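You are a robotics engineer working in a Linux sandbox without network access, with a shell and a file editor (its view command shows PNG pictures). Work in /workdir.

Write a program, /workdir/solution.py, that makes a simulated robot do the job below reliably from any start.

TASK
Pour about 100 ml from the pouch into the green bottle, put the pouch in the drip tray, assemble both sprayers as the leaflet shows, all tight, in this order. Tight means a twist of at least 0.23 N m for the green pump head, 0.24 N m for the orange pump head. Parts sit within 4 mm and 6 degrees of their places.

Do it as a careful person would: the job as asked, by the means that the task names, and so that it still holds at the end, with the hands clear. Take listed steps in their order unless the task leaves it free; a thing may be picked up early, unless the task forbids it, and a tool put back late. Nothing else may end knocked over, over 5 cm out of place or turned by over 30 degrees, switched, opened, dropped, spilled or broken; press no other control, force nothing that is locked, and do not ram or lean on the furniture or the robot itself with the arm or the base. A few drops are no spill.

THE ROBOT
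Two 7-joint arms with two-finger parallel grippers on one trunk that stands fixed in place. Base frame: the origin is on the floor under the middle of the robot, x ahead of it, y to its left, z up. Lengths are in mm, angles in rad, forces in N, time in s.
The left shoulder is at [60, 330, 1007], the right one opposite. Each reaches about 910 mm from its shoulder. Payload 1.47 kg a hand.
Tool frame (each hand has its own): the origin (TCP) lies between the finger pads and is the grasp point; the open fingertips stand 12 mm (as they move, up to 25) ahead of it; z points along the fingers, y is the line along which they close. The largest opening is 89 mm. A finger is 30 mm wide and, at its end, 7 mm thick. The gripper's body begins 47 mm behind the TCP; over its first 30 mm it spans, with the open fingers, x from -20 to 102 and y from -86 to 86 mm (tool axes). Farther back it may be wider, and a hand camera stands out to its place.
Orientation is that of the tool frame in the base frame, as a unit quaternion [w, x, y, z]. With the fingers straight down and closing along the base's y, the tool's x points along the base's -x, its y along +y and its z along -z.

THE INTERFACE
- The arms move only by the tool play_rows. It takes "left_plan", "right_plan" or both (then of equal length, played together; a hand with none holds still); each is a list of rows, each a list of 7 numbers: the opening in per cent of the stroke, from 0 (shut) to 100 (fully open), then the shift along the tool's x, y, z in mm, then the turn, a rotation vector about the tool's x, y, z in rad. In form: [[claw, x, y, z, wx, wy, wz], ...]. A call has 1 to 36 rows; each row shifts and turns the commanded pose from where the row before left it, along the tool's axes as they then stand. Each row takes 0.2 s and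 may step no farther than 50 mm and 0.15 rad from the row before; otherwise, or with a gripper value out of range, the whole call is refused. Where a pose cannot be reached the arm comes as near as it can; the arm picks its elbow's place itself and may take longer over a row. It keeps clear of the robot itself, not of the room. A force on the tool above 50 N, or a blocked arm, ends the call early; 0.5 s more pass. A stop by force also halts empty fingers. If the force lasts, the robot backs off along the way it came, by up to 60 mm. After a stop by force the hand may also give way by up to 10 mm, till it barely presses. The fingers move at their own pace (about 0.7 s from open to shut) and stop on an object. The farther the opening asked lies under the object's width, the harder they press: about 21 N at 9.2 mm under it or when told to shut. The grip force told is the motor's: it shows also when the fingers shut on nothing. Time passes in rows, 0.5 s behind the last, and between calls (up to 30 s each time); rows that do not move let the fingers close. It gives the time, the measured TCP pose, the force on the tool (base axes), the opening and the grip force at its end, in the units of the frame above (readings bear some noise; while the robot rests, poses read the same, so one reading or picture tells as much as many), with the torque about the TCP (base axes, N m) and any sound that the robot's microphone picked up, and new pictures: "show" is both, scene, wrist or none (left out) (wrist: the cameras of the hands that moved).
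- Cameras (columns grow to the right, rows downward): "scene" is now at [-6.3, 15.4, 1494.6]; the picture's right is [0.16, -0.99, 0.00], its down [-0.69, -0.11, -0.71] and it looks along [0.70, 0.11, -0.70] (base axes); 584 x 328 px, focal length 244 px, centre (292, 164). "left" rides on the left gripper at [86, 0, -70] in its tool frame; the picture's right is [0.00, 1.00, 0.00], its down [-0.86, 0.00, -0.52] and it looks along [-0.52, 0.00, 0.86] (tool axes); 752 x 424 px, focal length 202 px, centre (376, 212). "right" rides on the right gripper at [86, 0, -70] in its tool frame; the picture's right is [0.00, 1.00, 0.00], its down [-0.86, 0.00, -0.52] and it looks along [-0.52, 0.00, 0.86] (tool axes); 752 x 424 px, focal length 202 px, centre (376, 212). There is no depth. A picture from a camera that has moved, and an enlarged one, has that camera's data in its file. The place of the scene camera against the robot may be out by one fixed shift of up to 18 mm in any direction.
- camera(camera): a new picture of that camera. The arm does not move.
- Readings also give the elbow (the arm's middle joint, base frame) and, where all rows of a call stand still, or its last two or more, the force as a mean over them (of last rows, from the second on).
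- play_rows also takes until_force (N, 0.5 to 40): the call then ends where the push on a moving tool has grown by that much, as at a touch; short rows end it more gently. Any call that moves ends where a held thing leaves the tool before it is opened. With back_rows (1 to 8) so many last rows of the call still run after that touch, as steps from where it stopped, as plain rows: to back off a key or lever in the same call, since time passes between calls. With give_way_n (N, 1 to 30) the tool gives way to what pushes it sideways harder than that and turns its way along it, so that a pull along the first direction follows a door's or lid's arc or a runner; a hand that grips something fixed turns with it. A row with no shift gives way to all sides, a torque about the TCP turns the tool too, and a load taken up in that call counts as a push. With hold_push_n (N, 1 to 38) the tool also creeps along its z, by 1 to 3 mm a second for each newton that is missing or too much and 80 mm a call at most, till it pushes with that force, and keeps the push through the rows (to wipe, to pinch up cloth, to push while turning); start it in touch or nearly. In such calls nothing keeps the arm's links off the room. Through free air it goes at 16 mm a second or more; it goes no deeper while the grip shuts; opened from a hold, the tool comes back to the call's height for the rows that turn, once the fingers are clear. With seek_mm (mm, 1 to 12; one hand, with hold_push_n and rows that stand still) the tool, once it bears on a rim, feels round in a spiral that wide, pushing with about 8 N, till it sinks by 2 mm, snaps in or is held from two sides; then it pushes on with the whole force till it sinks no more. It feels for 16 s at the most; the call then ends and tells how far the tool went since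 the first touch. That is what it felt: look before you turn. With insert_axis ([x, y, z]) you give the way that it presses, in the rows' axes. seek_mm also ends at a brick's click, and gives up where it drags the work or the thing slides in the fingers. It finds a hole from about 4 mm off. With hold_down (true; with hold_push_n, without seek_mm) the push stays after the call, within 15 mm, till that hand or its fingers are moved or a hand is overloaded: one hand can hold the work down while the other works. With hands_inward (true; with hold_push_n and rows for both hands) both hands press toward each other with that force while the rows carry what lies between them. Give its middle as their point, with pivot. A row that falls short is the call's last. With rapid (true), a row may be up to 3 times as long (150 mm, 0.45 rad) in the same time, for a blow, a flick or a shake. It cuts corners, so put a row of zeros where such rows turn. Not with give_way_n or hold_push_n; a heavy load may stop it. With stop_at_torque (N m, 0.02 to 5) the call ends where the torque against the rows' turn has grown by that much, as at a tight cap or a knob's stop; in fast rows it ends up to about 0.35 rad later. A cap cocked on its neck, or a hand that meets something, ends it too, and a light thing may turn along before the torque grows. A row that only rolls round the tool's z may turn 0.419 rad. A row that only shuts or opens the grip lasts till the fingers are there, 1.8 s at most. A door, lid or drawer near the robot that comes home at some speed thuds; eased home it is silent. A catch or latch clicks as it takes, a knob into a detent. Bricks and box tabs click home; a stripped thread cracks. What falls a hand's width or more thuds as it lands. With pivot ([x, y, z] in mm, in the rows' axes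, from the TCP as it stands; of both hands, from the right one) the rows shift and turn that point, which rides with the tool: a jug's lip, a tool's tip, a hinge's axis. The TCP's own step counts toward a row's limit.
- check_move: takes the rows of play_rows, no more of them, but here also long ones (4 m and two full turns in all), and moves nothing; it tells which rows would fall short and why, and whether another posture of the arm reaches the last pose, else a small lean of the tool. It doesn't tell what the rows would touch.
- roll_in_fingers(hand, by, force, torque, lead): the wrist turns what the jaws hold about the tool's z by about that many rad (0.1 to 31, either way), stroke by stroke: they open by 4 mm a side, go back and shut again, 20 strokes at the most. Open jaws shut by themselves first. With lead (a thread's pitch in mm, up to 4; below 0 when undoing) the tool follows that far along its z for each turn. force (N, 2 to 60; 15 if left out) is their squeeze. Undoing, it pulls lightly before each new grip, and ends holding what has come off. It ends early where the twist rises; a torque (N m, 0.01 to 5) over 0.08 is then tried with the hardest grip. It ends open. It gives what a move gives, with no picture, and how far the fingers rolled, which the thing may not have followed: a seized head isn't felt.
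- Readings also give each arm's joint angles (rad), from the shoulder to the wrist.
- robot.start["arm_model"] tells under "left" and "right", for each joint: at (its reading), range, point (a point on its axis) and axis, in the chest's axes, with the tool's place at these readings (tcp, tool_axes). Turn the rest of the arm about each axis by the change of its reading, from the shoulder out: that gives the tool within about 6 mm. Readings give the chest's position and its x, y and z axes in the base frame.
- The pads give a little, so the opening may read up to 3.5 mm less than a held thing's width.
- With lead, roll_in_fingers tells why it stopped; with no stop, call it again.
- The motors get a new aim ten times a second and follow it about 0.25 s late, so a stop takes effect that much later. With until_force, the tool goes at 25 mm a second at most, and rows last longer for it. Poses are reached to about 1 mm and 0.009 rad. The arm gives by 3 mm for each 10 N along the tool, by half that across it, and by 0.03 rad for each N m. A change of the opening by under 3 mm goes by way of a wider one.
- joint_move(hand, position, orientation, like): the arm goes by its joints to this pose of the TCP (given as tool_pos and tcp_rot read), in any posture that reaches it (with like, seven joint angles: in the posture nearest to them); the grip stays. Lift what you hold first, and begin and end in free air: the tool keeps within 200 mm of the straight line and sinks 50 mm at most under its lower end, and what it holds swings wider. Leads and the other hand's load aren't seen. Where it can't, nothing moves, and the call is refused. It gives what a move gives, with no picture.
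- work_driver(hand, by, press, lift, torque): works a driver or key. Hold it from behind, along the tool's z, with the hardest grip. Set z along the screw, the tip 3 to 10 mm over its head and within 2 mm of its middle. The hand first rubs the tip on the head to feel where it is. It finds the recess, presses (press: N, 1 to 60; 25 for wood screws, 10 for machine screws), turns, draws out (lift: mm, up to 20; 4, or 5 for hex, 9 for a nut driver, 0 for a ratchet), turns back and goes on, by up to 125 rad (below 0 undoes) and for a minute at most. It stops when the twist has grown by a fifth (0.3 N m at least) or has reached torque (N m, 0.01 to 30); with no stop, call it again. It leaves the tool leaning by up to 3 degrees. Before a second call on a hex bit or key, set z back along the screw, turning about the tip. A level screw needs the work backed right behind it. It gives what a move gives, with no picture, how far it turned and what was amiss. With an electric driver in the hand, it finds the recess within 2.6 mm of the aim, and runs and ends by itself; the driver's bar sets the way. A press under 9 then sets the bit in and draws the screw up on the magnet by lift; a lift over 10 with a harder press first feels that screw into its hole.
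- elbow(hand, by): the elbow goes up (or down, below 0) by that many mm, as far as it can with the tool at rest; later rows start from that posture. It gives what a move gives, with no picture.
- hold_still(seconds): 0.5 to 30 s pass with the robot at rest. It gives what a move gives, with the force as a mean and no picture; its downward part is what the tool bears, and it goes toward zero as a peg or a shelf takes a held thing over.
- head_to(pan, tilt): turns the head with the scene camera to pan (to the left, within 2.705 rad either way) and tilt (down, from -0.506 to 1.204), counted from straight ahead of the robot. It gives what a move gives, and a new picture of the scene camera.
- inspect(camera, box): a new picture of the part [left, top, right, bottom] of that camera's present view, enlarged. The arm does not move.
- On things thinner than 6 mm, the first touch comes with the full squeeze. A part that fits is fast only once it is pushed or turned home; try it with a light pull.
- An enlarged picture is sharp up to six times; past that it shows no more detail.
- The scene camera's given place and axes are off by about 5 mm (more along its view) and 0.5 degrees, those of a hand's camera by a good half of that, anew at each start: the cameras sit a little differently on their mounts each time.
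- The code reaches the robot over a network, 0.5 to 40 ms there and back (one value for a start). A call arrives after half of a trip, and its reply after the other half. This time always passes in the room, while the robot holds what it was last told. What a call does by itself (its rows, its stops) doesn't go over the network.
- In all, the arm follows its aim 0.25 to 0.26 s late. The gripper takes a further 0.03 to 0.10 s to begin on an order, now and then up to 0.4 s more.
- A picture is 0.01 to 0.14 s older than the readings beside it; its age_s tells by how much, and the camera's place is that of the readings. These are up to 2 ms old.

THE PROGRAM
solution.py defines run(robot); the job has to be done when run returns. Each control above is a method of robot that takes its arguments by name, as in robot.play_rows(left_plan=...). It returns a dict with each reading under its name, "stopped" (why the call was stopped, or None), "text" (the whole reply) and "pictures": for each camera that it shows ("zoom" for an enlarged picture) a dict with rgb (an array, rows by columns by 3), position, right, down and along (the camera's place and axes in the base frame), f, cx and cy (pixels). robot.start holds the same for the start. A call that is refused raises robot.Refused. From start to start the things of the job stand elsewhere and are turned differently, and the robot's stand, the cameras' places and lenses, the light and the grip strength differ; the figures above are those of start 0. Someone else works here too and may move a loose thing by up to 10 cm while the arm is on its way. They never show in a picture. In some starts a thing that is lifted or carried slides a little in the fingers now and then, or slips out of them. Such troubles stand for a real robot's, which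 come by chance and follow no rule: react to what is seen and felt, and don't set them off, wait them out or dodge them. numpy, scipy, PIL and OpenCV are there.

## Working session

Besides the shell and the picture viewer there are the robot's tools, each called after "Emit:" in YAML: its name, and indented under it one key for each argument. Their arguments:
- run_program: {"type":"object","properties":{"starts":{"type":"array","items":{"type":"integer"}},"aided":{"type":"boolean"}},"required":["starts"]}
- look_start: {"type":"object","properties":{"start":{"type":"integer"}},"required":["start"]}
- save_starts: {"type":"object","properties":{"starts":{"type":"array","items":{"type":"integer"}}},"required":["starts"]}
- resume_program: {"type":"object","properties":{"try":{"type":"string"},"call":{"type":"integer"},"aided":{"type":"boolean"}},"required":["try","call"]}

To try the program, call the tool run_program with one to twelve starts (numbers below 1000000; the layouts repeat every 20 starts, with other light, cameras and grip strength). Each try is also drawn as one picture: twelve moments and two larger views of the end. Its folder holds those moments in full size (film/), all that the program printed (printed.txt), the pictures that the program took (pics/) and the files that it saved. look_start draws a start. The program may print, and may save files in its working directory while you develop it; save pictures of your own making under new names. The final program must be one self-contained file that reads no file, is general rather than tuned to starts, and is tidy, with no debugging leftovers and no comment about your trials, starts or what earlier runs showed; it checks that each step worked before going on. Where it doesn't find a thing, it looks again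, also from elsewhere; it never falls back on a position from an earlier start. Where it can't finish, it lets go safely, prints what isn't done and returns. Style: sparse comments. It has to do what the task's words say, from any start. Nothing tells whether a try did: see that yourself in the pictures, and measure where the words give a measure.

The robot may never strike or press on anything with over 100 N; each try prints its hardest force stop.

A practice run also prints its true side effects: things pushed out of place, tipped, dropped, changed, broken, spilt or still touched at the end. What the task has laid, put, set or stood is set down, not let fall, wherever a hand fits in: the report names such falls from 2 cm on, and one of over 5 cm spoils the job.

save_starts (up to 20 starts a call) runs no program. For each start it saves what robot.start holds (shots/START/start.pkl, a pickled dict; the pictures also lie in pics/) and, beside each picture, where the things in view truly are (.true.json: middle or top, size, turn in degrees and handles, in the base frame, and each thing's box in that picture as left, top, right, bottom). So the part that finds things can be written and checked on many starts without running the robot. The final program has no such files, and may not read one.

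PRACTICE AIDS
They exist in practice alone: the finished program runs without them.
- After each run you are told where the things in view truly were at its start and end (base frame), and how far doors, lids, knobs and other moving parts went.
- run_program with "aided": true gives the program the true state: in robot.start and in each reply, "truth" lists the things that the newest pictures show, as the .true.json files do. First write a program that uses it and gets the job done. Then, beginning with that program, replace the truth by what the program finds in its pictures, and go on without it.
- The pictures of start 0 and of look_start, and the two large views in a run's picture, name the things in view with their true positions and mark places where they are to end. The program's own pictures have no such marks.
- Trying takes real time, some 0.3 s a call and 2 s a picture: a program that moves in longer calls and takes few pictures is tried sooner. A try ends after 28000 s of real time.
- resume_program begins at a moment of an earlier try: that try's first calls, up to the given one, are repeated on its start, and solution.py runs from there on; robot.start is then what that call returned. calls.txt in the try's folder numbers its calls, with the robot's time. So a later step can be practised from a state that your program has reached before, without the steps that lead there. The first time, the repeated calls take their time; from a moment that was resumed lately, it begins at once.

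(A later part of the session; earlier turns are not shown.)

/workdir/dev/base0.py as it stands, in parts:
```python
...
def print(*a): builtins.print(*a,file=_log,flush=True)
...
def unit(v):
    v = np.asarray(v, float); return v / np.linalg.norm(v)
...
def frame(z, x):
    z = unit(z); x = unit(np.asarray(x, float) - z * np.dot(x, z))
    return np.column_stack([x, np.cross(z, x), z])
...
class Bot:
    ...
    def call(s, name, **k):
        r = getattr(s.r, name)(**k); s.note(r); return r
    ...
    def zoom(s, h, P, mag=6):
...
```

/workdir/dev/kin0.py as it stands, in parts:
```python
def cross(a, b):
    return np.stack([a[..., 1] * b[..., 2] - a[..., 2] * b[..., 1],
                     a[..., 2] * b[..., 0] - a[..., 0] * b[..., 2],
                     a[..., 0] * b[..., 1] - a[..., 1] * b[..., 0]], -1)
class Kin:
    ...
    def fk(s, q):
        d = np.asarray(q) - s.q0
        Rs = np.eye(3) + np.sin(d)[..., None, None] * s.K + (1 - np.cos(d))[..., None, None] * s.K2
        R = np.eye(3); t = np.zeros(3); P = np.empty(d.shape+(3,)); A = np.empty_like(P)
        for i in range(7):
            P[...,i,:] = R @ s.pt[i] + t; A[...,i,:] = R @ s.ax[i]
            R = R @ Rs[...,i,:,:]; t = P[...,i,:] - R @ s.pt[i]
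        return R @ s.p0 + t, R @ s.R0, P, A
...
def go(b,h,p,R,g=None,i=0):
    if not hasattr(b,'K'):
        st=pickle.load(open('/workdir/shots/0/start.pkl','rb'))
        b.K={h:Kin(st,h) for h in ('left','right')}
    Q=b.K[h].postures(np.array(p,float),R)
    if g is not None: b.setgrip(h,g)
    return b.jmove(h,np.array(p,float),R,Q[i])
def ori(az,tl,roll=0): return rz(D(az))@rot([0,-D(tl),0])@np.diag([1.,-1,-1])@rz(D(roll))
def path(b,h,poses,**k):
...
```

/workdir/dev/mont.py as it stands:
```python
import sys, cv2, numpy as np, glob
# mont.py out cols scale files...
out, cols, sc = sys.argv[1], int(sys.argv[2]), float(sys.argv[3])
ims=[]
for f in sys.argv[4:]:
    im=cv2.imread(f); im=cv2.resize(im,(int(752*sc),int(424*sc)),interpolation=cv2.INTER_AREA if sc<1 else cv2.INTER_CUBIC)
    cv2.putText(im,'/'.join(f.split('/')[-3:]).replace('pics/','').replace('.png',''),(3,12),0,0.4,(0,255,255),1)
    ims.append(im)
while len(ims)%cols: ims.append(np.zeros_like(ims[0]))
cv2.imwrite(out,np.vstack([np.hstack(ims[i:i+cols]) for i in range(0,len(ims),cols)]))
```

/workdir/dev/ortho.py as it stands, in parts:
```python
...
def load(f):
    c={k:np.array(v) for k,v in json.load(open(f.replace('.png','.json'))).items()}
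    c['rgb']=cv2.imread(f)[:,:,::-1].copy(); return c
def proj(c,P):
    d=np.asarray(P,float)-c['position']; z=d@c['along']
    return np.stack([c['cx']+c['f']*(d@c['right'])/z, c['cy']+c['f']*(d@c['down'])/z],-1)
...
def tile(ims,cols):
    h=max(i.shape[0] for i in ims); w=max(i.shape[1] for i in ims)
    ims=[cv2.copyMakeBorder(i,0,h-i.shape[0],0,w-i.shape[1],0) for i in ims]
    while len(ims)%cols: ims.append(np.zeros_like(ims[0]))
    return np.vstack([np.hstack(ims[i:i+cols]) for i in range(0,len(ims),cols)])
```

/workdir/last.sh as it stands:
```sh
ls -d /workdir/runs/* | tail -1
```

```bash
cd /workdir; d=$(sh last.sh); sed -E 's/\] \[[^]]*\] F/] F/' $d/log.txt | cut -c1-250 ; tail -1 $d/calls.txt; python3 dev/mont.py tmp/a.png 3 .66 $(ls $d/pics/*.png | tail -n +5)
```

```text
t=2.0 jmove right to [ 500. -150. 1100.] err [ 0.1 -0.2 -0.4] [0.12 0.08 0.01] q [0.246, -0.094, -0.019, 1.82, 0.347, 1.349, -1.41] []
t=3.7 move right to [ 610.    -65.95 1005.29] err [ 0.3  -0.45 -0.19] F [0.0, 0.5, -0.4] T [0.01, 0.01, 0.01] w 88.9 gf 0.1 []
t=5.1 move right to [680.     4.05 895.29] err [ 1.9  -0.65  2.21] F [-0.3, -0.6, 1.6] T [-0.07, 0.0, 0.02] w 88.9 gf 0.1 []
t=6.4 move right to [690.    16.95 822.27] err [ 0.5  -0.95 -0.07] F [0.3, 0.5, -0.2] T [0.0, -0.03, 0.0] w 88.9 gf 0.0 []
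t=9.2 move right to [690.    34.05 775.29] err [ 0.8  -0.55  1.01] F [0.3, -0.3, 0.2] T [-0.01, -0.02, 0.0] w 88.9 gf 0.1 []
t=10.6 grip right 0 F [-1.8, -0.7, 0.2] T [0.2, -0.16, 0.05] w 83.8 gf 22.0 []
t=13.2 move right to [680.    34.05 775.29] err [-0.3  -0.65  0.91] F [-0.5, -1.7, -0.6] T [0.21, -0.39, -0.24] w 83.8 gf 22.1 []
mean [-0.03, 0.03, -0.09] [-0.18, -0.84, 0.58] [0.03, 0.05, -0.02] [-0.03, 0.2, 0.05] []
t=16.0 move right to [680.    34.05 795.29] err [ 0.   -0.45  0.61] F [-0.4, 0.4, -4.5] T [0.0, 0.01, -0.01] w 83.8 gf 22.1 []
mean [0.06, 0.14, 0.14] [-0.02, -0.09, -4.34] [0.01, -0.04, 0.02] [-0.01, -0.02, 0.03] []
t=21.5 move right to [625.     4.05 795.29] err [-0.5  -0.45  0.91] F [-0.2, 0.7, -3.8] T [0.03, -0.02, 0.0] w 83.8 gf 22.0 []
t=22.8 move right to [625.     4.05 775.29] err [-0.8   0.05  1.31] F [0.4, -0.3, -5.0] T [0.03, 0.03, 0.01] w 83.8 gf 21.3 []
t=23.8 grip right 100 F [0.2, 0.7, 0.2] T [-0.02, 0.0, 0.02] w 88.6 gf 0.0 ['heard: thud']
t=26.3 move right to [625.   -25.95 975.29] err [-0.3   0.85 -0.39] F [-0.3, 0.0, 0.8] T [-0.01, 0.03, 0.02] w 88.6 gf 0.0 ['heard: thud']
t=28.6 move right to [546.4    3.23 977.65] err [0.1  0.27 0.95] F [-0.3, 0.1, 0.3] T [-0.02, 0.04, 0.02] w 58.0 gf 0.1 []
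t=30.7 move right to [546.4    3.23 907.65] err [-0.9   0.07  0.95] F [0.3, 0.2, -0.3] T [0.0, -0.02, 0.02] w 58.0 gf 0.1 []
t=31.9 grip right 0 F [0.2, 0.4, 0.1] T [0.0, 0.03, -0.03] w 0.0 gf 17.2 []
t=33.0 move right to [546.4    3.23 957.65] err [-1.   -0.83  0.95] F [0.1, -0.3, -0.6] T [0.01, 0.0, -0.02] w 0.0 gf 17.1 []
t=35.2 move right to [625.4  -74.77 957.65] err [ 0.3  -0.73  0.85] F [-0.4, 0.2, 0.5] T [0.0, 0.03, 0.03] w 0.0 gf 16.4 []
t=37.5 move right to [625.4  -74.77 915.65] err [-0.1  -0.03 -0.15] F [-0.2, 0.1, -0.3] T [0.03, -0.01, 0.0] w 0.0 gf 17.1 []
t=38.6 grip right 65 F [0.3, 0.6, -0.3] T [-0.01, -0.06, 0.0] w 58.2 gf 0.0 []
t=40.5 move right to [ 625.4   -74.77 1015.65] err [-0.2  -0.53 -1.05] F [0.3, 0.1, -0.3] T [0.0, 0.03, -0.01] w 58.2 gf 0.0 []
t=42.3 move right to [ 704.78 -296.92 1004.04] err [-1.38  1.32 -1.94] F [0.0, 0.7, -0.2] T [-0.05, -0.02, -0.01] w 31.3 gf 0.1 []
t=44.6 move right to [ 704.78 -296.92  944.04] err [ 0.22 -0.38 -0.14] F [-0.2, -0.3, 0.2] T [0.0, 0.01, 0.01] w 31.3 gf 0.1 []
t=45.8 grip right 0 F [-0.9, -0.2, -0.7] T [0.0, -0.02, 0.02] w 12.6 gf 21.7 []
t=47.9 move right to [ 704.78 -296.92 1104.04] err [0.02 0.62 0.36] F [0.3, -0.1, -0.7] T [-0.01, -0.02, 0.01] w 12.6 gf 21.4 []
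t=51.2 move right to [ 620.2   -77.24 1100.04] err [-0.5   0.34  0.26] F [0.1, 0.1, 0.1] T [0.01, -0.03, -0.01] w 12.6 gf 21.8 []
t=56.0 jmove left to [ 500.  100. 1050.] err [0.  0.3 0. ] [ 0.13 -0.04  0.07] q [0.279, -0.079, -0.244, 2.342, -1.606, -0.684, 1.089] []
t=57.5 move left to [540.03  -6.4  902.  ] err [0.97 0.4  0.6 ] F [-0.1, -0.5, -0.5] T [-0.04, -0.03, 0.01] w 88.7 gf 0.0 []
t=58.8 move left to [606.87 -25.2  842.  ] err [-8.67 -1.3  15.5 ] F [-1.0, -0.4, 0.6] T [0.0, -0.01, 0.06] w 88.7 gf 0.1 ['the left wrist leant on something, up to 106 N', 'hardest press of base, trunk or arm so far: 80 N', 'stops so far: 1', 'stopp
t=59.8 move left to [623.97 -72.18 842.  ] err [-23.87  37.38  14.4 ] F [0.4, 0.0, 0.1] T [-0.02, 0.01, -0.01] w 88.7 gf 0.2 ['the left wrist leant on something, up to 50 N', 'hardest press of base, trunk or arm so far: 80 N', 'stops so far: 2', 'sto
t=61.1 grip left 0 F [0.5, 1.2, -0.4] T [0.01, -0.02, 0.0] w 0.0 gf 16.9 ['the left wrist leant on something, up to 16 N', 'hardest press of base, trunk or arm so far: 80 N', 'stops so far: 2']
t=63.1 move right to [620.2  -77.24 970.04] err [-0.3  -1.86 -1.84] F [0.1, 0.2, 0.2] T [0.03, 0.02, -0.03] w 12.6 gf 21.9 ['the left wrist leant on something, up to 15 N', 'hardest press of base, trunk or arm so far: 80 N', 'stops so far: 2']
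t=66.1 move right to [620.2  -77.24 935.04] err [-1.   -1.96  0.16] F [-0.4, -0.2, 3.9] T [0.0, 0.04, 0.04] w 12.6 gf 21.5 ['the left wrist leant on something, up to 14 N', 'hardest press of base, trunk or arm so far: 80 N', 'stops so far: 2']
t=67.3 grip right 35 F [-0.1, 0.7, -0.2] T [0.01, 0.03, -0.02] w 31.6 gf 0.0 ['the left wrist leant on something, up to 15 N', 'hardest press of base, trunk or arm so far: 80 N', 'stops so far: 2']
t=68.5 move right to [ 620.2   -77.24 1020.04] err [-0.8  -2.66 -1.44] F [0.7, 0.0, -0.8] T [0.01, -0.02, -0.01] w 31.6 gf 0.2 ['the left wrist leant on something, up to 16 N', 'hardest press of base, trunk or arm so far: 80 N', 'stops so far: 2']
[{'name': 'dip tube', 'centre': [726.0, -249.0, 848.0], 'size': [33.0, 33.0, 156.0], 'yaw': -92.0, 'tilt': 0, 'foot_top_z': [770.0, 926.0]}, {'name': 'dip tube', 'centre': [786.0, -76.0, 759.0], 'size': [33.0, 33.0, 156.0], 'yaw': 34.0, 'tilt': 84, '
t=71.0 move right to [ 576.   -187.    996.67] err [-1.4  -1.3  -1.67] F [0.3, 1.1, 0.0] T [0.0, -0.02, -0.03] w 62.5 gf 0.1 ['the left wrist leant on something, up to 16 N', 'hardest press of base, trunk or arm so far: 80 N', 'stops so far: 2']
t=73.6 move right to [ 576.   -187.    776.67] err [-3.1  -2.1  -0.47] F [0.3, -0.3, -1.2] T [-0.04, -0.04, 0.0] w 62.5 gf 0.1 ['the left wrist leant on something, up to 15 N', 'hardest press of base, trunk or arm so far: 80 N', 'stops so far: 2']
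t=75.1 grip right 0 F [0.5, 0.1, 2.5] T [0.03, 0.02, 0.04] w 41.6 gf 21.8 ['the left wrist leant on something, up to 14 N', 'hardest press of base, trunk or arm so far: 80 N', 'stops so far: 2']
t=76.8 move right to [ 576.   -187.    966.67] err [-3.3  -1.6  -3.47] F [0.1, -0.5, 0.1] T [0.02, 0.02, -0.01] w 41.6 gf 21.1 ['the left wrist leant on something, up to 16 N', 'hardest press of base, trunk or arm so far: 80 N', 'stops so far: 2']
mean [-0.03, 0.1, 0.06] [-0.01, -0.12, -0.15] [0.0, 0.03, -0.02] [0.01, -0.01, -0.01] ['the left wrist leant on something, up to 13 N', 'hardest press of base, trunk or arm so far: 80 N', 'stops so far: 2']
t=83.0 move right to [625.   -75.   964.67] err [-0.9  -1.8  -3.07] F [0.4, -0.3, 0.5] T [0.01, 0.03, 0.0] w 41.6 gf 21.8 ['the left wrist leant on something, up to 15 N', 'hardest press of base, trunk or arm so far: 80 N', 'stops so far: 2']
    orange pump head {'centre': [622.0, -75.0, 960.0], 'yaw': 139.0, 'tilt': 0, 'foot_top_z': [934.0, 986.0]}
    orange bottle {'centre': [464.0, 10.0, 26.0], 'yaw': -101.0, 'tilt': 90, 'foot_top_z': [-8.0, 60.0]}
t=89.2 move right to [625.   -75.   909.67] err [-2.1  -1.8  -3.27] F [1.3, -0.5, 0.5] T [0.01, 0.0, 0.03] w 41.6 gf 22.1 ['the left wrist leant on something, up to 15 N', 'hardest press of base, trunk or arm so far: 80 N', 'stops so far: 2']
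    orange pump head {'centre': [621.0, -75.0, 905.0], 'yaw': 139.0, 'tilt': 0, 'foot_top_z': [879.0, 931.0]}
    orange bottle {'centre': [464.0, 10.0, 26.0], 'yaw': -101.0, 'tilt': 90, 'foot_top_z': [-8.0, 60.0]}
    pouch {'centre': [702.0, 229.0, 874.0], 'yaw': -62.0, 'tilt': 0, 'foot_top_z': [749.0, 1000.0]}
    green bottle {'centre': [818.0, -3.0, 824.0], 'yaw': -6.0, 'tilt': 0, 'foot_top_z': [749.0, 899.0]}
    bottle holder {'centre': [643.0, -3.0, 768.0], 'yaw': -90.0, 'tilt': 0, 'foot_top_z': [749.0, 787.0]}
    dip tube0 {'centre': [726.0, -249.0, 848.0], 'yaw': -92.0, 'tilt': 0, 'foot_top_z': [770.0, 926.0]}
    orange bottle {'centre': [464.0, 10.0, 26.0], 'yaw': -101.0, 'tilt': 90, 'foot_top_z': [-8.0, 60.0]}
    dip tube1 {'centre': [786.0, -76.0, 759.0], 'yaw': 34.0, 'tilt': 84, 'foot_top_z': [732.0, 786.0]}
    green pump head {'centre': [714.0, 527.0, 757.0], 'yaw': -100.0, 'tilt': 111, 'foot_top_z': [728.0, 786.0]}
    green trigger lever {'centre': [586.0, 129.0, 756.0], 'yaw': -76.0, 'tilt': 0, 'foot_top_z': [749.0, 763.0]}
    green nozzle {'centre': [497.0, 153.0, 748.0], 'yaw': -116.0, 'tilt': 0, 'foot_top_z': [740.0, 757.0]}
    green sprayer hood {'centre': [559.0, 387.0, 761.0], 'yaw': 126.0, 'tilt': 0, 'foot_top_z': [749.0, 773.0]}
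    orange pump head {'centre': [621.0, -75.0, 905.0], 'yaw': 139.0, 'tilt': 0, 'foot_top_z': [879.0, 931.0]}
    orange trigger lever {'centre': [499.0, -193.0, 747.0], 'yaw': 80.0, 'tilt': 0, 'foot_top_z': [740.0, 754.0]}
    orange sprayer hood {'centre': [540.0, -389.0, 761.0], 'yaw': 156.0, 'tilt': 0, 'foot_top_z': [749.0, 773.0]}
    tube stand {'centre': [727.0, -275.0, 830.0], 'yaw': -91.0, 'tilt': 0, 'foot_top_z': [749.0, 911.0]}
    sprayer board {'centre': [709.0, 26.0, 744.0], 'yaw': -90.0, 'tilt': 0, 'foot_top_z': [740.0, 749.0]}
    sprayer leaflet {'centre': [988.0, 40.0, 873.0], 'yaw': -87.0, 'tilt': 0, 'foot_top_z': [740.0, 1005.0]}
    drip tray {'centre': [800.0, 300.0, 755.0], 'yaw': -90.0, 'tilt': 0, 'foot_top_z': [749.0, 761.0]}
    orange nozzle {'centre': [817.0, -276.0, 757.0], 'yaw': -176.0, 'tilt': 0, 'foot_top_z': [749.0, 766.0]}
50 89.3 s inspect
```

View /workdir/tmp/a.png

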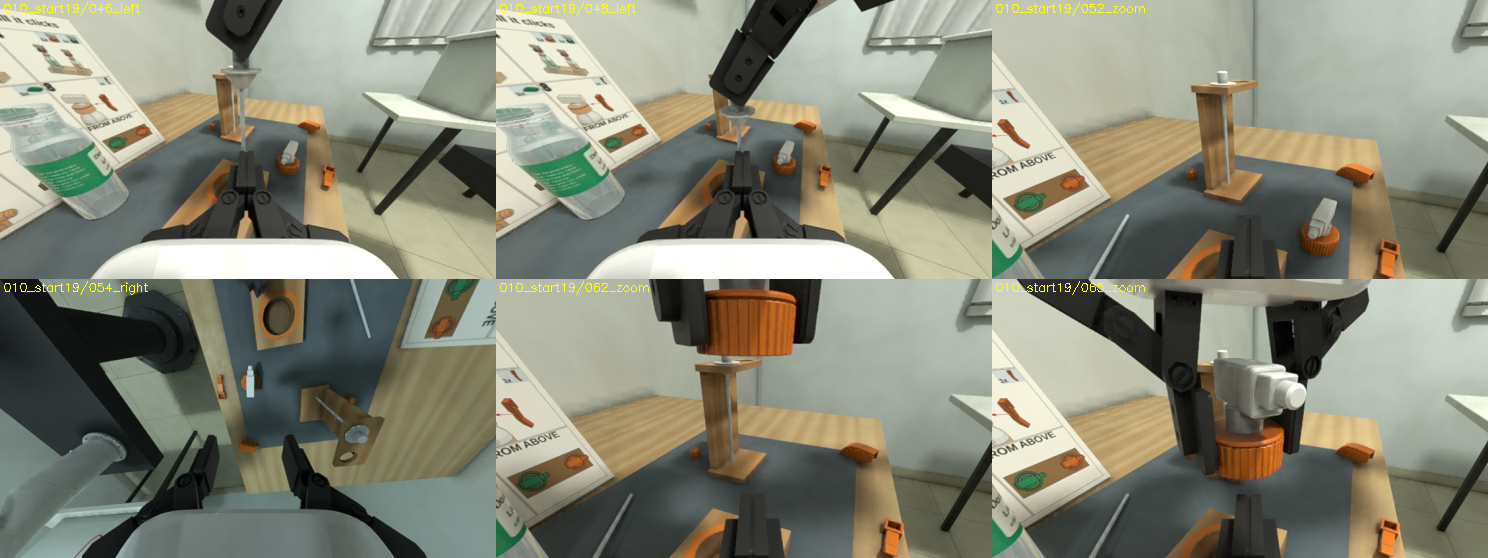

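```bash
cd /workdir/dev; cat > e8.py <<'E'
def run(robot):
    b = Bot(robot); data=[]
    go(b,'left',[420,420,1150],ori(-75,100))
    go(b,'right',[560,-200,1050],ori(20,60))
    for p,R in (([560,-200,1050],ori(15,90)),([560,-200,1000],ori(15,0)),([560,-100,1080],ori(100,90)),([520,-350,1080],ori(-70,90))):
        go(b,'right',p,R)
        a=b.zoom('left',b.K['right'].fk(b.last['right_joint angles'])[2][4]-[50,0,0],2)
        c=b.call('head_to',pan=-.55,tilt=.7)['pictures']['scene']
        data.append((a,c,b.last['right_joint angles']))
    pickle.dump((robot.start,data),open('d.pkl','wb'))
E
cat base0.py kin0.py e8.py > ../solution.py
```

```text
(no output)
```

Emit:
run_program:
  starts: [1]
  aided: true

```text
start 1: the program ran to its end; ended at 28 s after 14 calls; force stops 0; side effects: none; picture: runs/011_start1/film.png
truly, at the start (base frame, mm): pouch middle [698.0, 378.0, 874.0], turned 85.0 degrees; green bottle middle [775.0, 120.0, 824.0], turned -78.0 degrees; spray drip top [800.0, 300.0, 753.0], turned -90.0 degrees; bottle holder middle [653.0, 31.0, 768.0], turned -89.0 degrees; dip tube middle [710.0, -244.0, 848.0], turned -90.0 degrees; orange bottle middle [607.0, -307.0, 824.0], turned 68.0 degrees; dip tube middle [710.0, -296.0, 848.0], turned -90.0 degrees; green pump head middle [571.0, 539.0, 757.0], turned -166.0 degrees; green trigger lever middle [507.0, 71.0, 747.0], turned -95.0 degrees; green nozzle middle [694.0, 270.0, 757.0], turned 97.0 degrees; green sprayer hood middle [581.0, 254.0, 761.0], turned -105.0 degrees; orange pump head middle [641.0, -392.0, 775.0], turned 97.0 degrees; orange trigger lever middle [498.0, 221.0, 747.0], turned 93.0 degrees; orange nozzle middle [577.0, -57.0, 757.0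], turned -18.0 degrees; orange sprayer hood middle [499.0, -306.0, 752.0], turned -87.0 degrees
truly, at the end (base frame, mm): pouch middle [698.0, 378.0, 874.0], turned 85.0 degrees; green bottle middle [775.0, 120.0, 824.0], turned -78.0 degrees; spray drip top [800.0, 300.0, 753.0], turned -90.0 degrees; bottle holder middle [653.0, 31.0, 768.0], turned -89.0 degrees; dip tube middle [710.0, -244.0, 848.0], turned -90.0 degrees; orange bottle middle [607.0, -307.0, 824.0], turned 68.0 degrees; dip tube middle [710.0, -296.0, 848.0], turned -90.0 degrees; green pump head middle [571.0, 539.0, 757.0], turned -166.0 degrees; green trigger lever middle [507.0, 71.0, 747.0], turned -95.0 degrees; green nozzle middle [694.0, 270.0, 757.0], turned 97.0 degrees; green sprayer hood middle [581.0, 254.0, 761.0], turned -105.0 degrees; orange pump head middle [641.0, -392.0, 775.0], turned 97.0 degrees; orange trigger lever middle [498.0, 221.0, 747.0], turned 93.0 degrees; orange nozzle middle [577.0, -57.0, 757.0], turned -18.0 degrees; orange sprayer hood middle [499.0, -306.0, 752.0], turned -87.0 degrees; tube stand middle [710.0, -270.0, 830.0], turned -90.0 degrees
```

```bash
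cd /workdir/dev; cat > t1.py <<'E'
exec(open('base0.py').read()); exec(open('kin0.py').read())
from ortho import *
st,data=pickle.load(open('../runs/011_start1/d.pkl','rb'))
K=Kin(st,'right')
def sph(q):
    p,R,P,A=K.fk(q); W=P[4]; f=A[4]; s=A[5]; z=R[:,2]
    L=[(W,50),(W+45*s,45),(W-45*s,20),(p-265*z,50),(p-205*z,44),(p-160*z,40),((W+p-247*z)/2,52),(W-70*f+25*s,52),(W-140*f,50),(W-210*f,50),(W-280*f,55),(P[3],70),((P[3]+W-340*f)/2,65),(P[2]*.7+P[0]*.3,60)]
    return L
ims=[]
for k in (0,1):
  for d in data:
    c=d[k]; im=np.ascontiguousarray(c['rgb'][:,:,::-1])
    for P,r in sph(d[2]):
        v=unit(P-c['position']); a=unit(np.cross(v,Z)); bb=np.cross(v,a); t=np.linspace(0,6.3,30)[:,None]
        cv2.polylines(im,[proj(c,P+r*(a*np.cos(t)+bb*np.sin(t))).astype(np.int32)],True,(0,0,255),1)
    ims.append(cv2.resize(im,(660,372))[:,110:550])
cv2.imwrite('../tmp/a.png',tile(ims,4))
E
python3 t1.py
```

```text
(no output)
```

View /workdir/tmp/a.png

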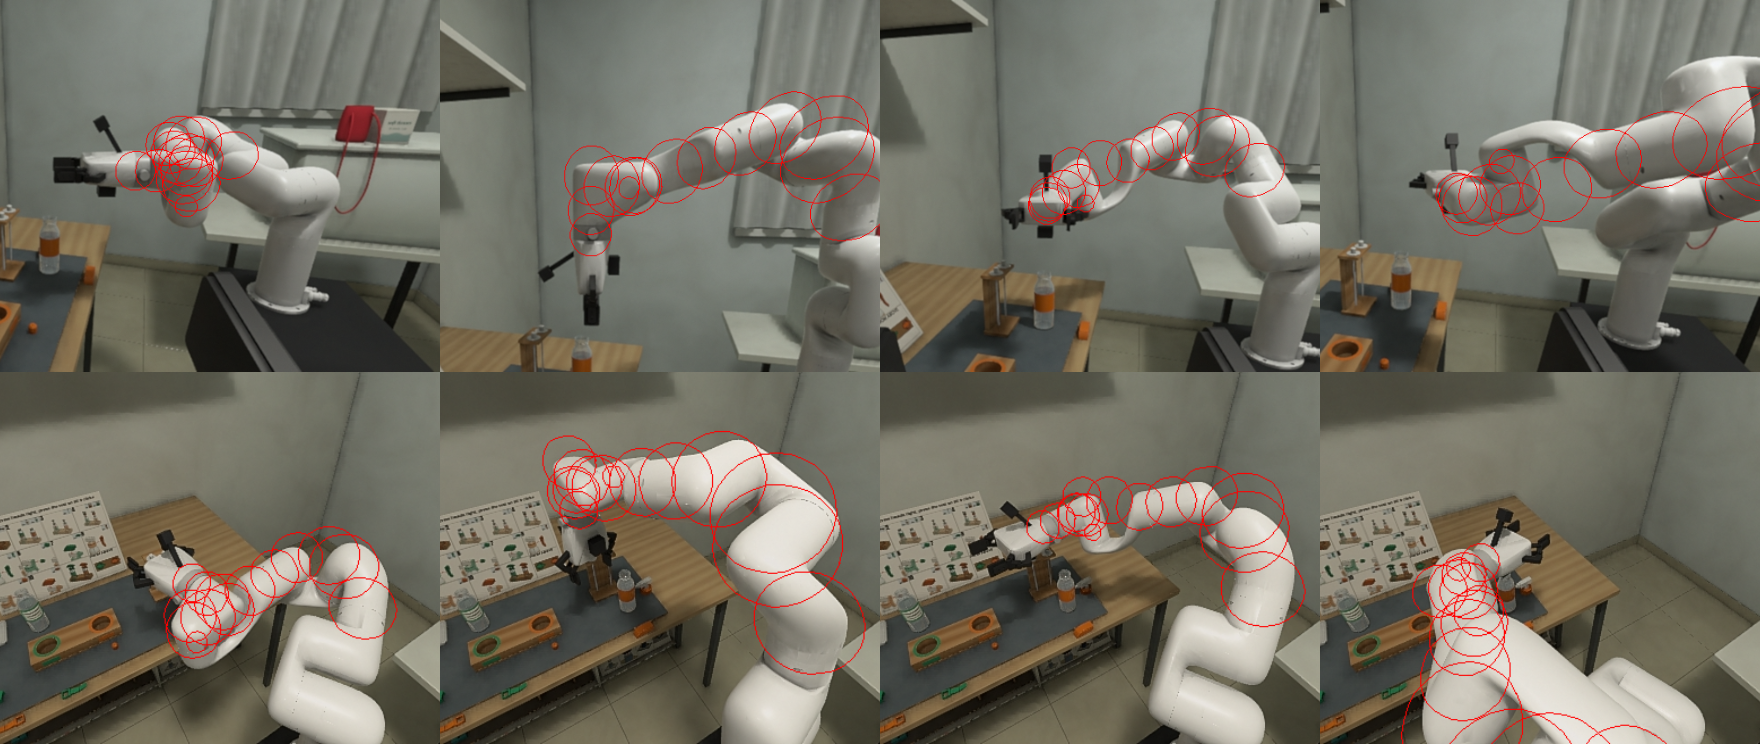

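```bash
mkdir -p /workdir/dev/src; cd /workdir/dev/src; cat > 10_geom.py <<'E'
"""Fill the green bottle from the pouch, stow the pouch and assemble both sprayers.

Poses are 4x4 matrices in the base frame; lengths are in mm.
"""
import itertools
import time

import cv2
import numpy as np
from scipy import ndimage
from scipy.spatial.transform import Rotation

X, Y, Z = np.eye(3)
rad = np.radians


class Trouble(Exception):
    """A step did not work out."""


# ---------------------------------------------------------------- geometry

def norm(v):
    return np.sqrt(np.sum(np.square(v), axis=-1))


def unit(v):
    return v / np.maximum(norm(v), 1e-9)[..., None]


def dot(a, b):
    return np.sum(a * b, axis=-1)


def wrap(angle):
    return (angle + np.pi) % (2 * np.pi) - np.pi


def heading(angle):
    return np.stack([np.cos(angle), np.sin(angle), np.zeros_like(angle)], -1)


def bearing(v):
    return np.arctan2(v[..., 1], v[..., 0])


def rot(v):
    v = np.array(v, float)
    return Rotation.from_rotvec(v.reshape(-1, 3)).as_matrix().reshape(v.shape + (3,))


def rotvec(R):
    return Rotation.from_matrix(np.array(R).reshape(-1, 3, 3)).as_rotvec().reshape(R.shape[:-1])


def pose(p=(0, 0, 0), R=np.eye(3)):
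    p = np.asarray(p, float)
    T = np.zeros(np.broadcast_shapes(p.shape[:-1], R.shape[:-2]) + (4, 4))
    T[..., :3, :3], T[..., :3, 3], T[..., 3, 3] = R, p, 1
    return T


def turn(v):
    return pose(R=rot(v))


def upright(p, yaw):
    return pose(p, rot(np.multiply.outer(yaw, Z)))


def axes(z, x):
    """Rotation with the given z axis and its x axis as near to x as can be."""
    z = unit(z)
    x = unit(x - z * dot(x, z)[..., None])
    return np.stack(np.broadcast_arrays(x, np.cross(z, x), z), -1)


def inv(T):
    return np.linalg.inv(T)


def at(T):
    return T[..., :3, 3]


def apply(T, points):
    points = np.asarray(points, float)
    origin = at(T) if points.ndim == 1 else at(T)[..., None, :]
    return points @ np.swapaxes(T[..., :3, :3], -1, -2) + origin


def shifted(T, v):
    return pose(at(T) + v, T[..., :3, :3])


def backed(T, distance):
    return shifted(T, -distance * T[..., :3, 2])


def about(point, v):
    """The turn by rotation vector v about a point."""
    return pose(point) @ turn(v) @ pose(-point)


def twist(A, B):
    """Rotation vector, in the base frame, that turns A into B."""
    return rotvec(B[..., :3, :3] @ np.swapaxes(A[..., :3, :3], -1, -2))


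def lean(T):
    return np.arccos(np.clip(T[..., 2, 2], -1, 1))


def between(keys, step, angle):
    """Poses along straight legs through the key poses (axis -3), the first one included."""
    out = [keys[..., 0, :, :]]
    for k in range(1, keys.shape[-3]):
        A, B = keys[..., k - 1, :, :], keys[..., k, :, :]
        d, w = at(B) - at(A), twist(A, B)
        n = int(np.ceil(max(norm(d).max() / step, norm(w).max() / angle, 1)))
        out += [pose(at(A) + d * i / n, rot(w * i / n) @ A[..., :3, :3]) for i in range(1, n + 1)]
    return np.stack(out, -3)


def legs(*keys):
    return np.stack(np.broadcast_arrays(*keys), -3)


class Solid:
    """A box whose upright edges are grown by a radius; with no width it is a cylinder."""

    def __init__(self, T, half, radius=0.0):
        self.T, self.half, self.radius = T, np.array(half, float), radius

    def moved(self, T, pad=0.0):
        return Solid(T @ self.T, self.half + pad * Z, self.radius + pad)

    def extent(self):
        return np.abs(self.T[:3, :3]) @ (self.half + self.radius * (X + Y))

    def distance(self, points):
        d = np.abs((points - at(self.T)) @ self.T[:3, :3]) - self.half
        side = norm(np.maximum(d[..., :2], 0)) + np.minimum(d[..., :2].max(-1), 0) - self.radius
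        outside = np.hypot(np.maximum(side, 0), np.maximum(d[..., 2], 0))
        return outside + np.minimum(np.maximum(side, d[..., 2]), 0)


def block(low, high):
    low, high = np.array(low, float), np.array(high, float)
    return Solid(pose((low + high) / 2), np.abs(high - low) / 2)


def rod(a, b, radius):
    a, b = np.array(a, float), np.array(b, float)
    side = X if abs(unit(b - a)[0]) < 0.9 else Y
    return Solid(pose((a + b) / 2, axes(b - a, side)), [0, 0, norm(b - a) / 2], radius)


ROOMY = 20.0


def clearance(centres, radii, solids):
    """Least gap, up to ROOMY, between each set of balls (axis -2) and the solids."""
    points = centres.reshape(-1, 3)
    r = np.broadcast_to(radii, centres.shape[:-1]).ravel()
    gap = np.full(len(points), ROOMY)
    x, y, z = np.ascontiguousarray(points.T)
    bottom = z - r - ROOMY
    for solid in solids:
        middle, extent = at(solid.T), solid.extent()
        near = np.flatnonzero(bottom < middle[2] + extent[2])
        near = near[np.abs(y[near] - middle[1]) < r[near] + extent[1] + ROOMY]
        near = near[np.abs(x[near] - middle[0]) < r[near] + extent[0] + ROOMY]
        if len(near):
            gap[near] = np.minimum(gap[near], solid.distance(points[near]) - r[near])
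    return gap.reshape(centres.shape[:-1]).min(-1)
E
cat > 40_kin.py <<'E'


# ---------------------------------------------------------------- arm model

UPPER, FORE, WRIST = (52.5, 293.0), (77.5, 342.5), (76.0, 247.0)  # sideways offset, length
STRETCH = 640.0
STROKE = 88.9
LENS = pose([86, 0, -70], axes(np.array([-0.517, 0, 0.856]), Y))


def tip(width):
    """How far the fingertips stand ahead of the TCP at this opening."""
    return np.sqrt(55.0 ** 2 - (width / 2 - 9) ** 2) - 30


def knuckle(width):
    return 47 + 0.38 * width, -41 - 0.08 * width - 0.0024 * width ** 2


def hand_balls(width):
    """Rows of x, y, z, radius that cover the hand, in the tool frame."""
    t, y = tip(width), width / 2
    ky, kz = knuckle(width)
    half = [(x, y + 3.5, t - z, 3.5) for x in (-11.5, 0, 11.5) for z in (3.5, 11)]
    half += [(x, y + 7, t - z, 8) for x in (-8, 8) for z in (18, 31)]
    half += [(0, y + 9, t - 45, 14), (0, (y + 9 + ky) / 2, (t - 45 + kz) / 2, 12),
             (0, ky, kz, 12), (0, ky - 15, kz - 14, 12), (0, 11, -67, 25), (0, 32, -67, 25),
             (0, 24, -95, 33), (0, 14, -128, 41), (0, 46, -160, 16)]
    middle = [(0, 0, -165, 45), (0, 0, -205, 50), (0, 0, -268, 62),
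              (90, 0, -82, 23), (65, 0, -103, 14), (48, 0, -115, 14)]
    return np.vstack([half, np.array(half) * [1, -1, 1, 1], middle])


def hand_solids(width):
    t, y = tip(width), width / 2
    ky, kz = knuckle(width)
    return [block([-15, y, t - 52], [15, y + 15, t]), block([-15, -y, t - 52], [15, -y - 15, t]),
            block([-9, -ky - 7, kz - 25], [9, ky + 7, kz + 14]),
            block([-22, -51, -80], [22, 51, -47]), block([-37, -51, -175], [37, 51, -80]),
            block([72, -14, -99], [107, 14, -65]), rod([85, 0, -88], [30, 0, -128], 9),
            rod([0, 0, -175], [0, 0, -315], 48)]


def spin(a, b, angle):
    c, s = np.cos(angle)[..., None], np.sin(angle)[..., None]
    return c * a + s * b, c * b - s * a


def swing(a, b, axis):
    return np.arctan2(dot(np.cross(a, b), axis), dot(a, b))


class Linkage:
    """Kinematics of one arm. Every method takes batches."""

    def __init__(self, model, chest):
        self.shoulder = np.array(model["point"][0]) + chest
        flip = np.sign(model["axis"][0][2])
        self.signs = np.array([flip, 1, flip, 1, flip, 1, flip])
        self.low, self.high = np.array(model["range"]).T

    def forward(self, q):
        """Tool pose, and a point on and the direction of each joint's axis."""
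        x, y, z, shoulder = (np.broadcast_to(v, q.shape[:-1] + (3,))
                             for v in (X, Y, Z, self.shoulder))
        directions = [z]
        x, y = spin(x, y, q[..., 0])
        z, x = spin(z, x, q[..., 1])
        directions += [y, z]
        x, y = spin(x, y, q[..., 2])
        elbow = shoulder + UPPER[0] * x + UPPER[1] * z
        z, x = spin(z, x, q[..., 3])
        directions += [y, z]
        wrist = elbow - FORE[0] * x + FORE[1] * z
        x, y = spin(x, y, q[..., 4])
        z, x = spin(z, x, q[..., 5])
        directions += [y, z]
        tcp = wrist - WRIST[0] * x + WRIST[1] * z
        x, y = spin(-x, -y, q[..., 6])
        points = np.stack([shoulder, shoulder, shoulder, elbow, wrist, wrist, tcp], -2)
        return pose(tcp, np.stack([x, y, z], -1)), points, np.stack(directions, -2)

    def tool(self, q):
        return self.forward(q)[0]

    def balls(self, q):
        T, points, directions = self.forward(q)
        elbow, wrist = points[..., 3, :], points[..., 4, :]
        hinge, fore, side = (directions[..., i, :] for i in (3, 4, 5))
        balls = [(wrist - a * fore - b * side, r) for a, b, r in (
            (0, 0, 58), (0, 48, 56), (58, 68, 56), (115, 50, 58), (80, 0, 52), (165, 0, 58),
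            (230, 0, 60), (300, 0, 66))]
        balls += [((wrist + at(backed(T, WRIST[1] + 15))) / 2, 60), (elbow, 75),
                  (elbow - 70 * hinge, 70), ((elbow + self.shoulder) / 2, 80)]
        return np.stack([c for c, _ in balls], -2), np.array([r for _, r in balls], float)

    def solids(self, q):
        _, points, directions = self.forward(q)
        elbow, wrist = points[3:5]
        hinge, fore, side = directions[3:6]
        return [rod(wrist + 35 * side, wrist - 95 * side, 50), rod(wrist, wrist - 370 * fore, 55),
                rod(wrist - 65 * side, wrist - 65 * side - 150 * fore, 48),
                rod(elbow + 55 * hinge, elbow - 120 * hinge, 70), rod(self.shoulder, elbow, 80)]

    def slack(self, T):
        """How much farther the arm could stretch at this tool pose."""
        d = at(backed(T, WRIST[1])) - self.shoulder
        along = dot(d, T[..., :3, 2])
        across = np.sqrt(np.maximum(dot(d, d) - along ** 2, 0))
        return STRETCH - np.hypot(along, across - WRIST[0])

    def postures(self, T, count=3):
        """The most comfortable distinct joint vectors for each pose, and their costs."""
        T = T[:, None]
        q7 = np.tile(np.linspace(-2.9, 2.9, 49), 2)
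        branch = np.repeat([1, -1], 49)
        x6, y6 = spin(-T[..., :3, 0], -T[..., :3, 1], -q7)
        d = at(backed(T, WRIST[1])) + WRIST[0] * x6 - self.shoulder
        span, d = norm(d), unit(d)
        upper, fore = np.hypot(*UPPER), np.hypot(*FORE)
        bend = np.arccos(np.clip((span ** 2 - upper ** 2 - fore ** 2) / (2 * upper * fore), -1, 1))
        q4 = bend + np.arctan2(*UPPER) + np.arctan2(*FORE)
        dip = np.arctan2(upper * np.sin(bend), fore + upper * np.cos(bend)) + np.arctan2(*FORE)
        left = unit(np.cross(Z, d))
        up = np.cross(d, left)
        a, b = dot(up, y6), dot(left, y6)
        ratio = dot(d, y6) / np.tan(dip) / np.maximum(np.hypot(a, b), 1e-9)
        swivel = wrap(np.arctan2(b, a) + branch * np.arccos(np.clip(ratio, -1, 1)))
        up, y4 = spin(up, left, swivel)
        z5 = spin(d, up, -dip)[0]
        z3 = spin(d, up, q4 - dip)[0]
        y2 = unit(np.cross(Z, z3))
        y2 = y2 * np.sign(dot(y2, y4 + left))[..., None]
        q = np.stack([swing(Y, y2, Z), swing(Z, z3, y2), swing(y2, y4, z3), q4, swing(y4, y6, z5),
                      swing(z5, T[..., :3, 2], y6), np.broadcast_to(q7, q4.shape)], -1)
        margin = np.minimum(q - self.low, self.high - q).min(-1)
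        cost = (swivel ** 2 + 0.08 * q[..., 4] ** 2 + 0.08 * q[..., 6] ** 2
                + 3 * np.maximum(0.4 - margin, 0) + np.maximum(span - STRETCH + 25, 0) / 25)
        cost[(np.abs(ratio) > 1) | (span > STRETCH) | (span < 230) | (margin < 0.1)
             | (np.abs(swivel) > 1.6) | (q[..., 5] > 2.5)] = np.inf
        rows, picks, costs = np.arange(len(q)), [], []
        for _ in range(count):
            best = cost.argmin(1)
            picks.append(q[rows, best])
            costs.append(cost[rows, best])
            cost[np.abs(q - picks[-1][:, None])[..., 4:].max(-1) < 0.45] = np.inf
        return np.stack(picks, 1), np.stack(costs, 1)

    def track(self, q, path):
        """Joint paths that follow the tool paths as the controller does, and which are sound."""
        out, sound = [q], np.ones(len(q), bool)
        for k in range(1, path.shape[1]):
            errors = []
            for _ in range(3):
                T, points, directions = self.forward(q)
                e = np.hstack([(at(path[:, k]) - at(T)) / 300,
                               np.cross(T[:, :3, :3], path[:, k, :3, :3], axis=1).sum(2) / 2])
                J = np.concatenate([np.cross(directions, at(T)[:, None] - points) / 300,
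                                    directions], -1)
                gram = np.swapaxes(J, 1, 2) @ J + 1e-4 * np.eye(6)
                q = q + np.clip((J @ np.linalg.solve(gram, e[..., None]))[..., 0], -0.5, 0.5)
                errors.append(norm(e))
            sound &= (errors[-1] < 0.004) & (np.abs(q - out[-1]).max(1) < 9 * errors[0] + 0.02)
            sound &= np.minimum(q - self.low, self.high - q).min(1) > 0.08
            out.append(q)
        return np.stack(out, 1), sound
E
cat > ../t2.py <<'E'
exec(open('src/10_geom.py').read()); exec(open('src/40_kin.py').read())
import pickle
np.set_printoptions(precision=2,suppress=True)
for s in (0,3,8):
  st=pickle.load(open(f'../shots/{s}/start.pkl','rb'))
  for h in ('left','right'):
    L=Linkage(st['arm_model'][h],st['chest position'])
    q=np.array(st['arm_model'][h]['at'])*L.signs
    T=L.tool(q); print(at(T)-st['arm_model'][h]['tcp']-np.array(st['chest position']), np.abs(T[:3,:3].T-st['arm_model'][h]['tool_axes']).max())
    Q,c=L.postures(T[None]); print(Q[0],c, np.abs(L.tool(Q)-T).max())
t=time.time(); L.postures(np.tile(T,(300,1,1))); print(time.time()-t)
E
cd ..; python3 t2.py
```

```text
[-0.02 -0.05 -0.19] 0.00014408947985533604
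[[-0.6  -0.42  0.11  1.63  0.05  1.93  2.66]
 [-1.71 -0.66  0.64  1.59  0.43  2.07  2.18]
 [ 1.06 -0.76 -0.66  1.58 -0.52  2.14 -2.9 ]] [[0.59 1.34 2.87]] 2.2737367544323206e-13
[-0.02  0.04 -0.2 ] 5.9032048162543926e-05
[[ 0.71 -0.3  -0.11  1.7  -0.03  1.73 -2.54]
 [ 2.01 -0.65 -0.86  1.67 -0.51  1.9  -2.05]
 [-1.28 -0.98  0.81  1.62  0.8   2.15  2.9 ]] [[0.52 1.2  3.75]] 2.2737367544323206e-13
[ 0.02  0.   -0.11] 0.00015024294360377162
[[-0.81 -0.38  0.21  1.76  0.08  1.76  2.54]
 [-1.92 -0.72  0.77  1.72  0.51  1.94  2.05]
 [ 1.16 -0.91 -0.77  1.69 -0.68  2.08 -2.9 ]] [[0.54 1.36 3.29]] 2.2737367544323206e-13
[ 0.05  0.03 -0.21] 0.00011681769681569354
[[ 1.17 -0.29 -0.3   1.42 -0.09  1.99 -2.3 ]
 [ 2.34 -0.64 -0.79  1.38 -0.54  2.17 -1.81]
 [-0.5  -0.47  0.75  1.4   0.35  2.07 -2.78]] [[0.46 1.53 1.53]] 2.2737367544323206e-13
[ 0.02  0.   -0.25] 9.740395922061394e-05
[[-1.2  -0.19  0.33  1.29  0.07  2.03  2.3 ]
 [-2.51 -0.59  0.9   1.24  0.57  2.21  1.81]
 [ 0.74 -0.46 -0.92  1.26 -0.43  2.13  2.78]] [[0.44 1.52 1.7 ]] 2.2737367544323206e-13
[ 0.03 -0.03 -0.27] 7.901565706785908e-05
[[ 0.63 -0.35 -0.14  1.45 -0.05  2.04 -2.66]
 [ 1.81 -0.61 -0.67  1.42 -0.44  2.17 -2.17]
 [-1.15 -0.69  0.68  1.4   0.54  2.24  2.9 ]] [[0.59 1.44 2.97]] 2.2737367544323206e-13
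0.08370256423950195
```

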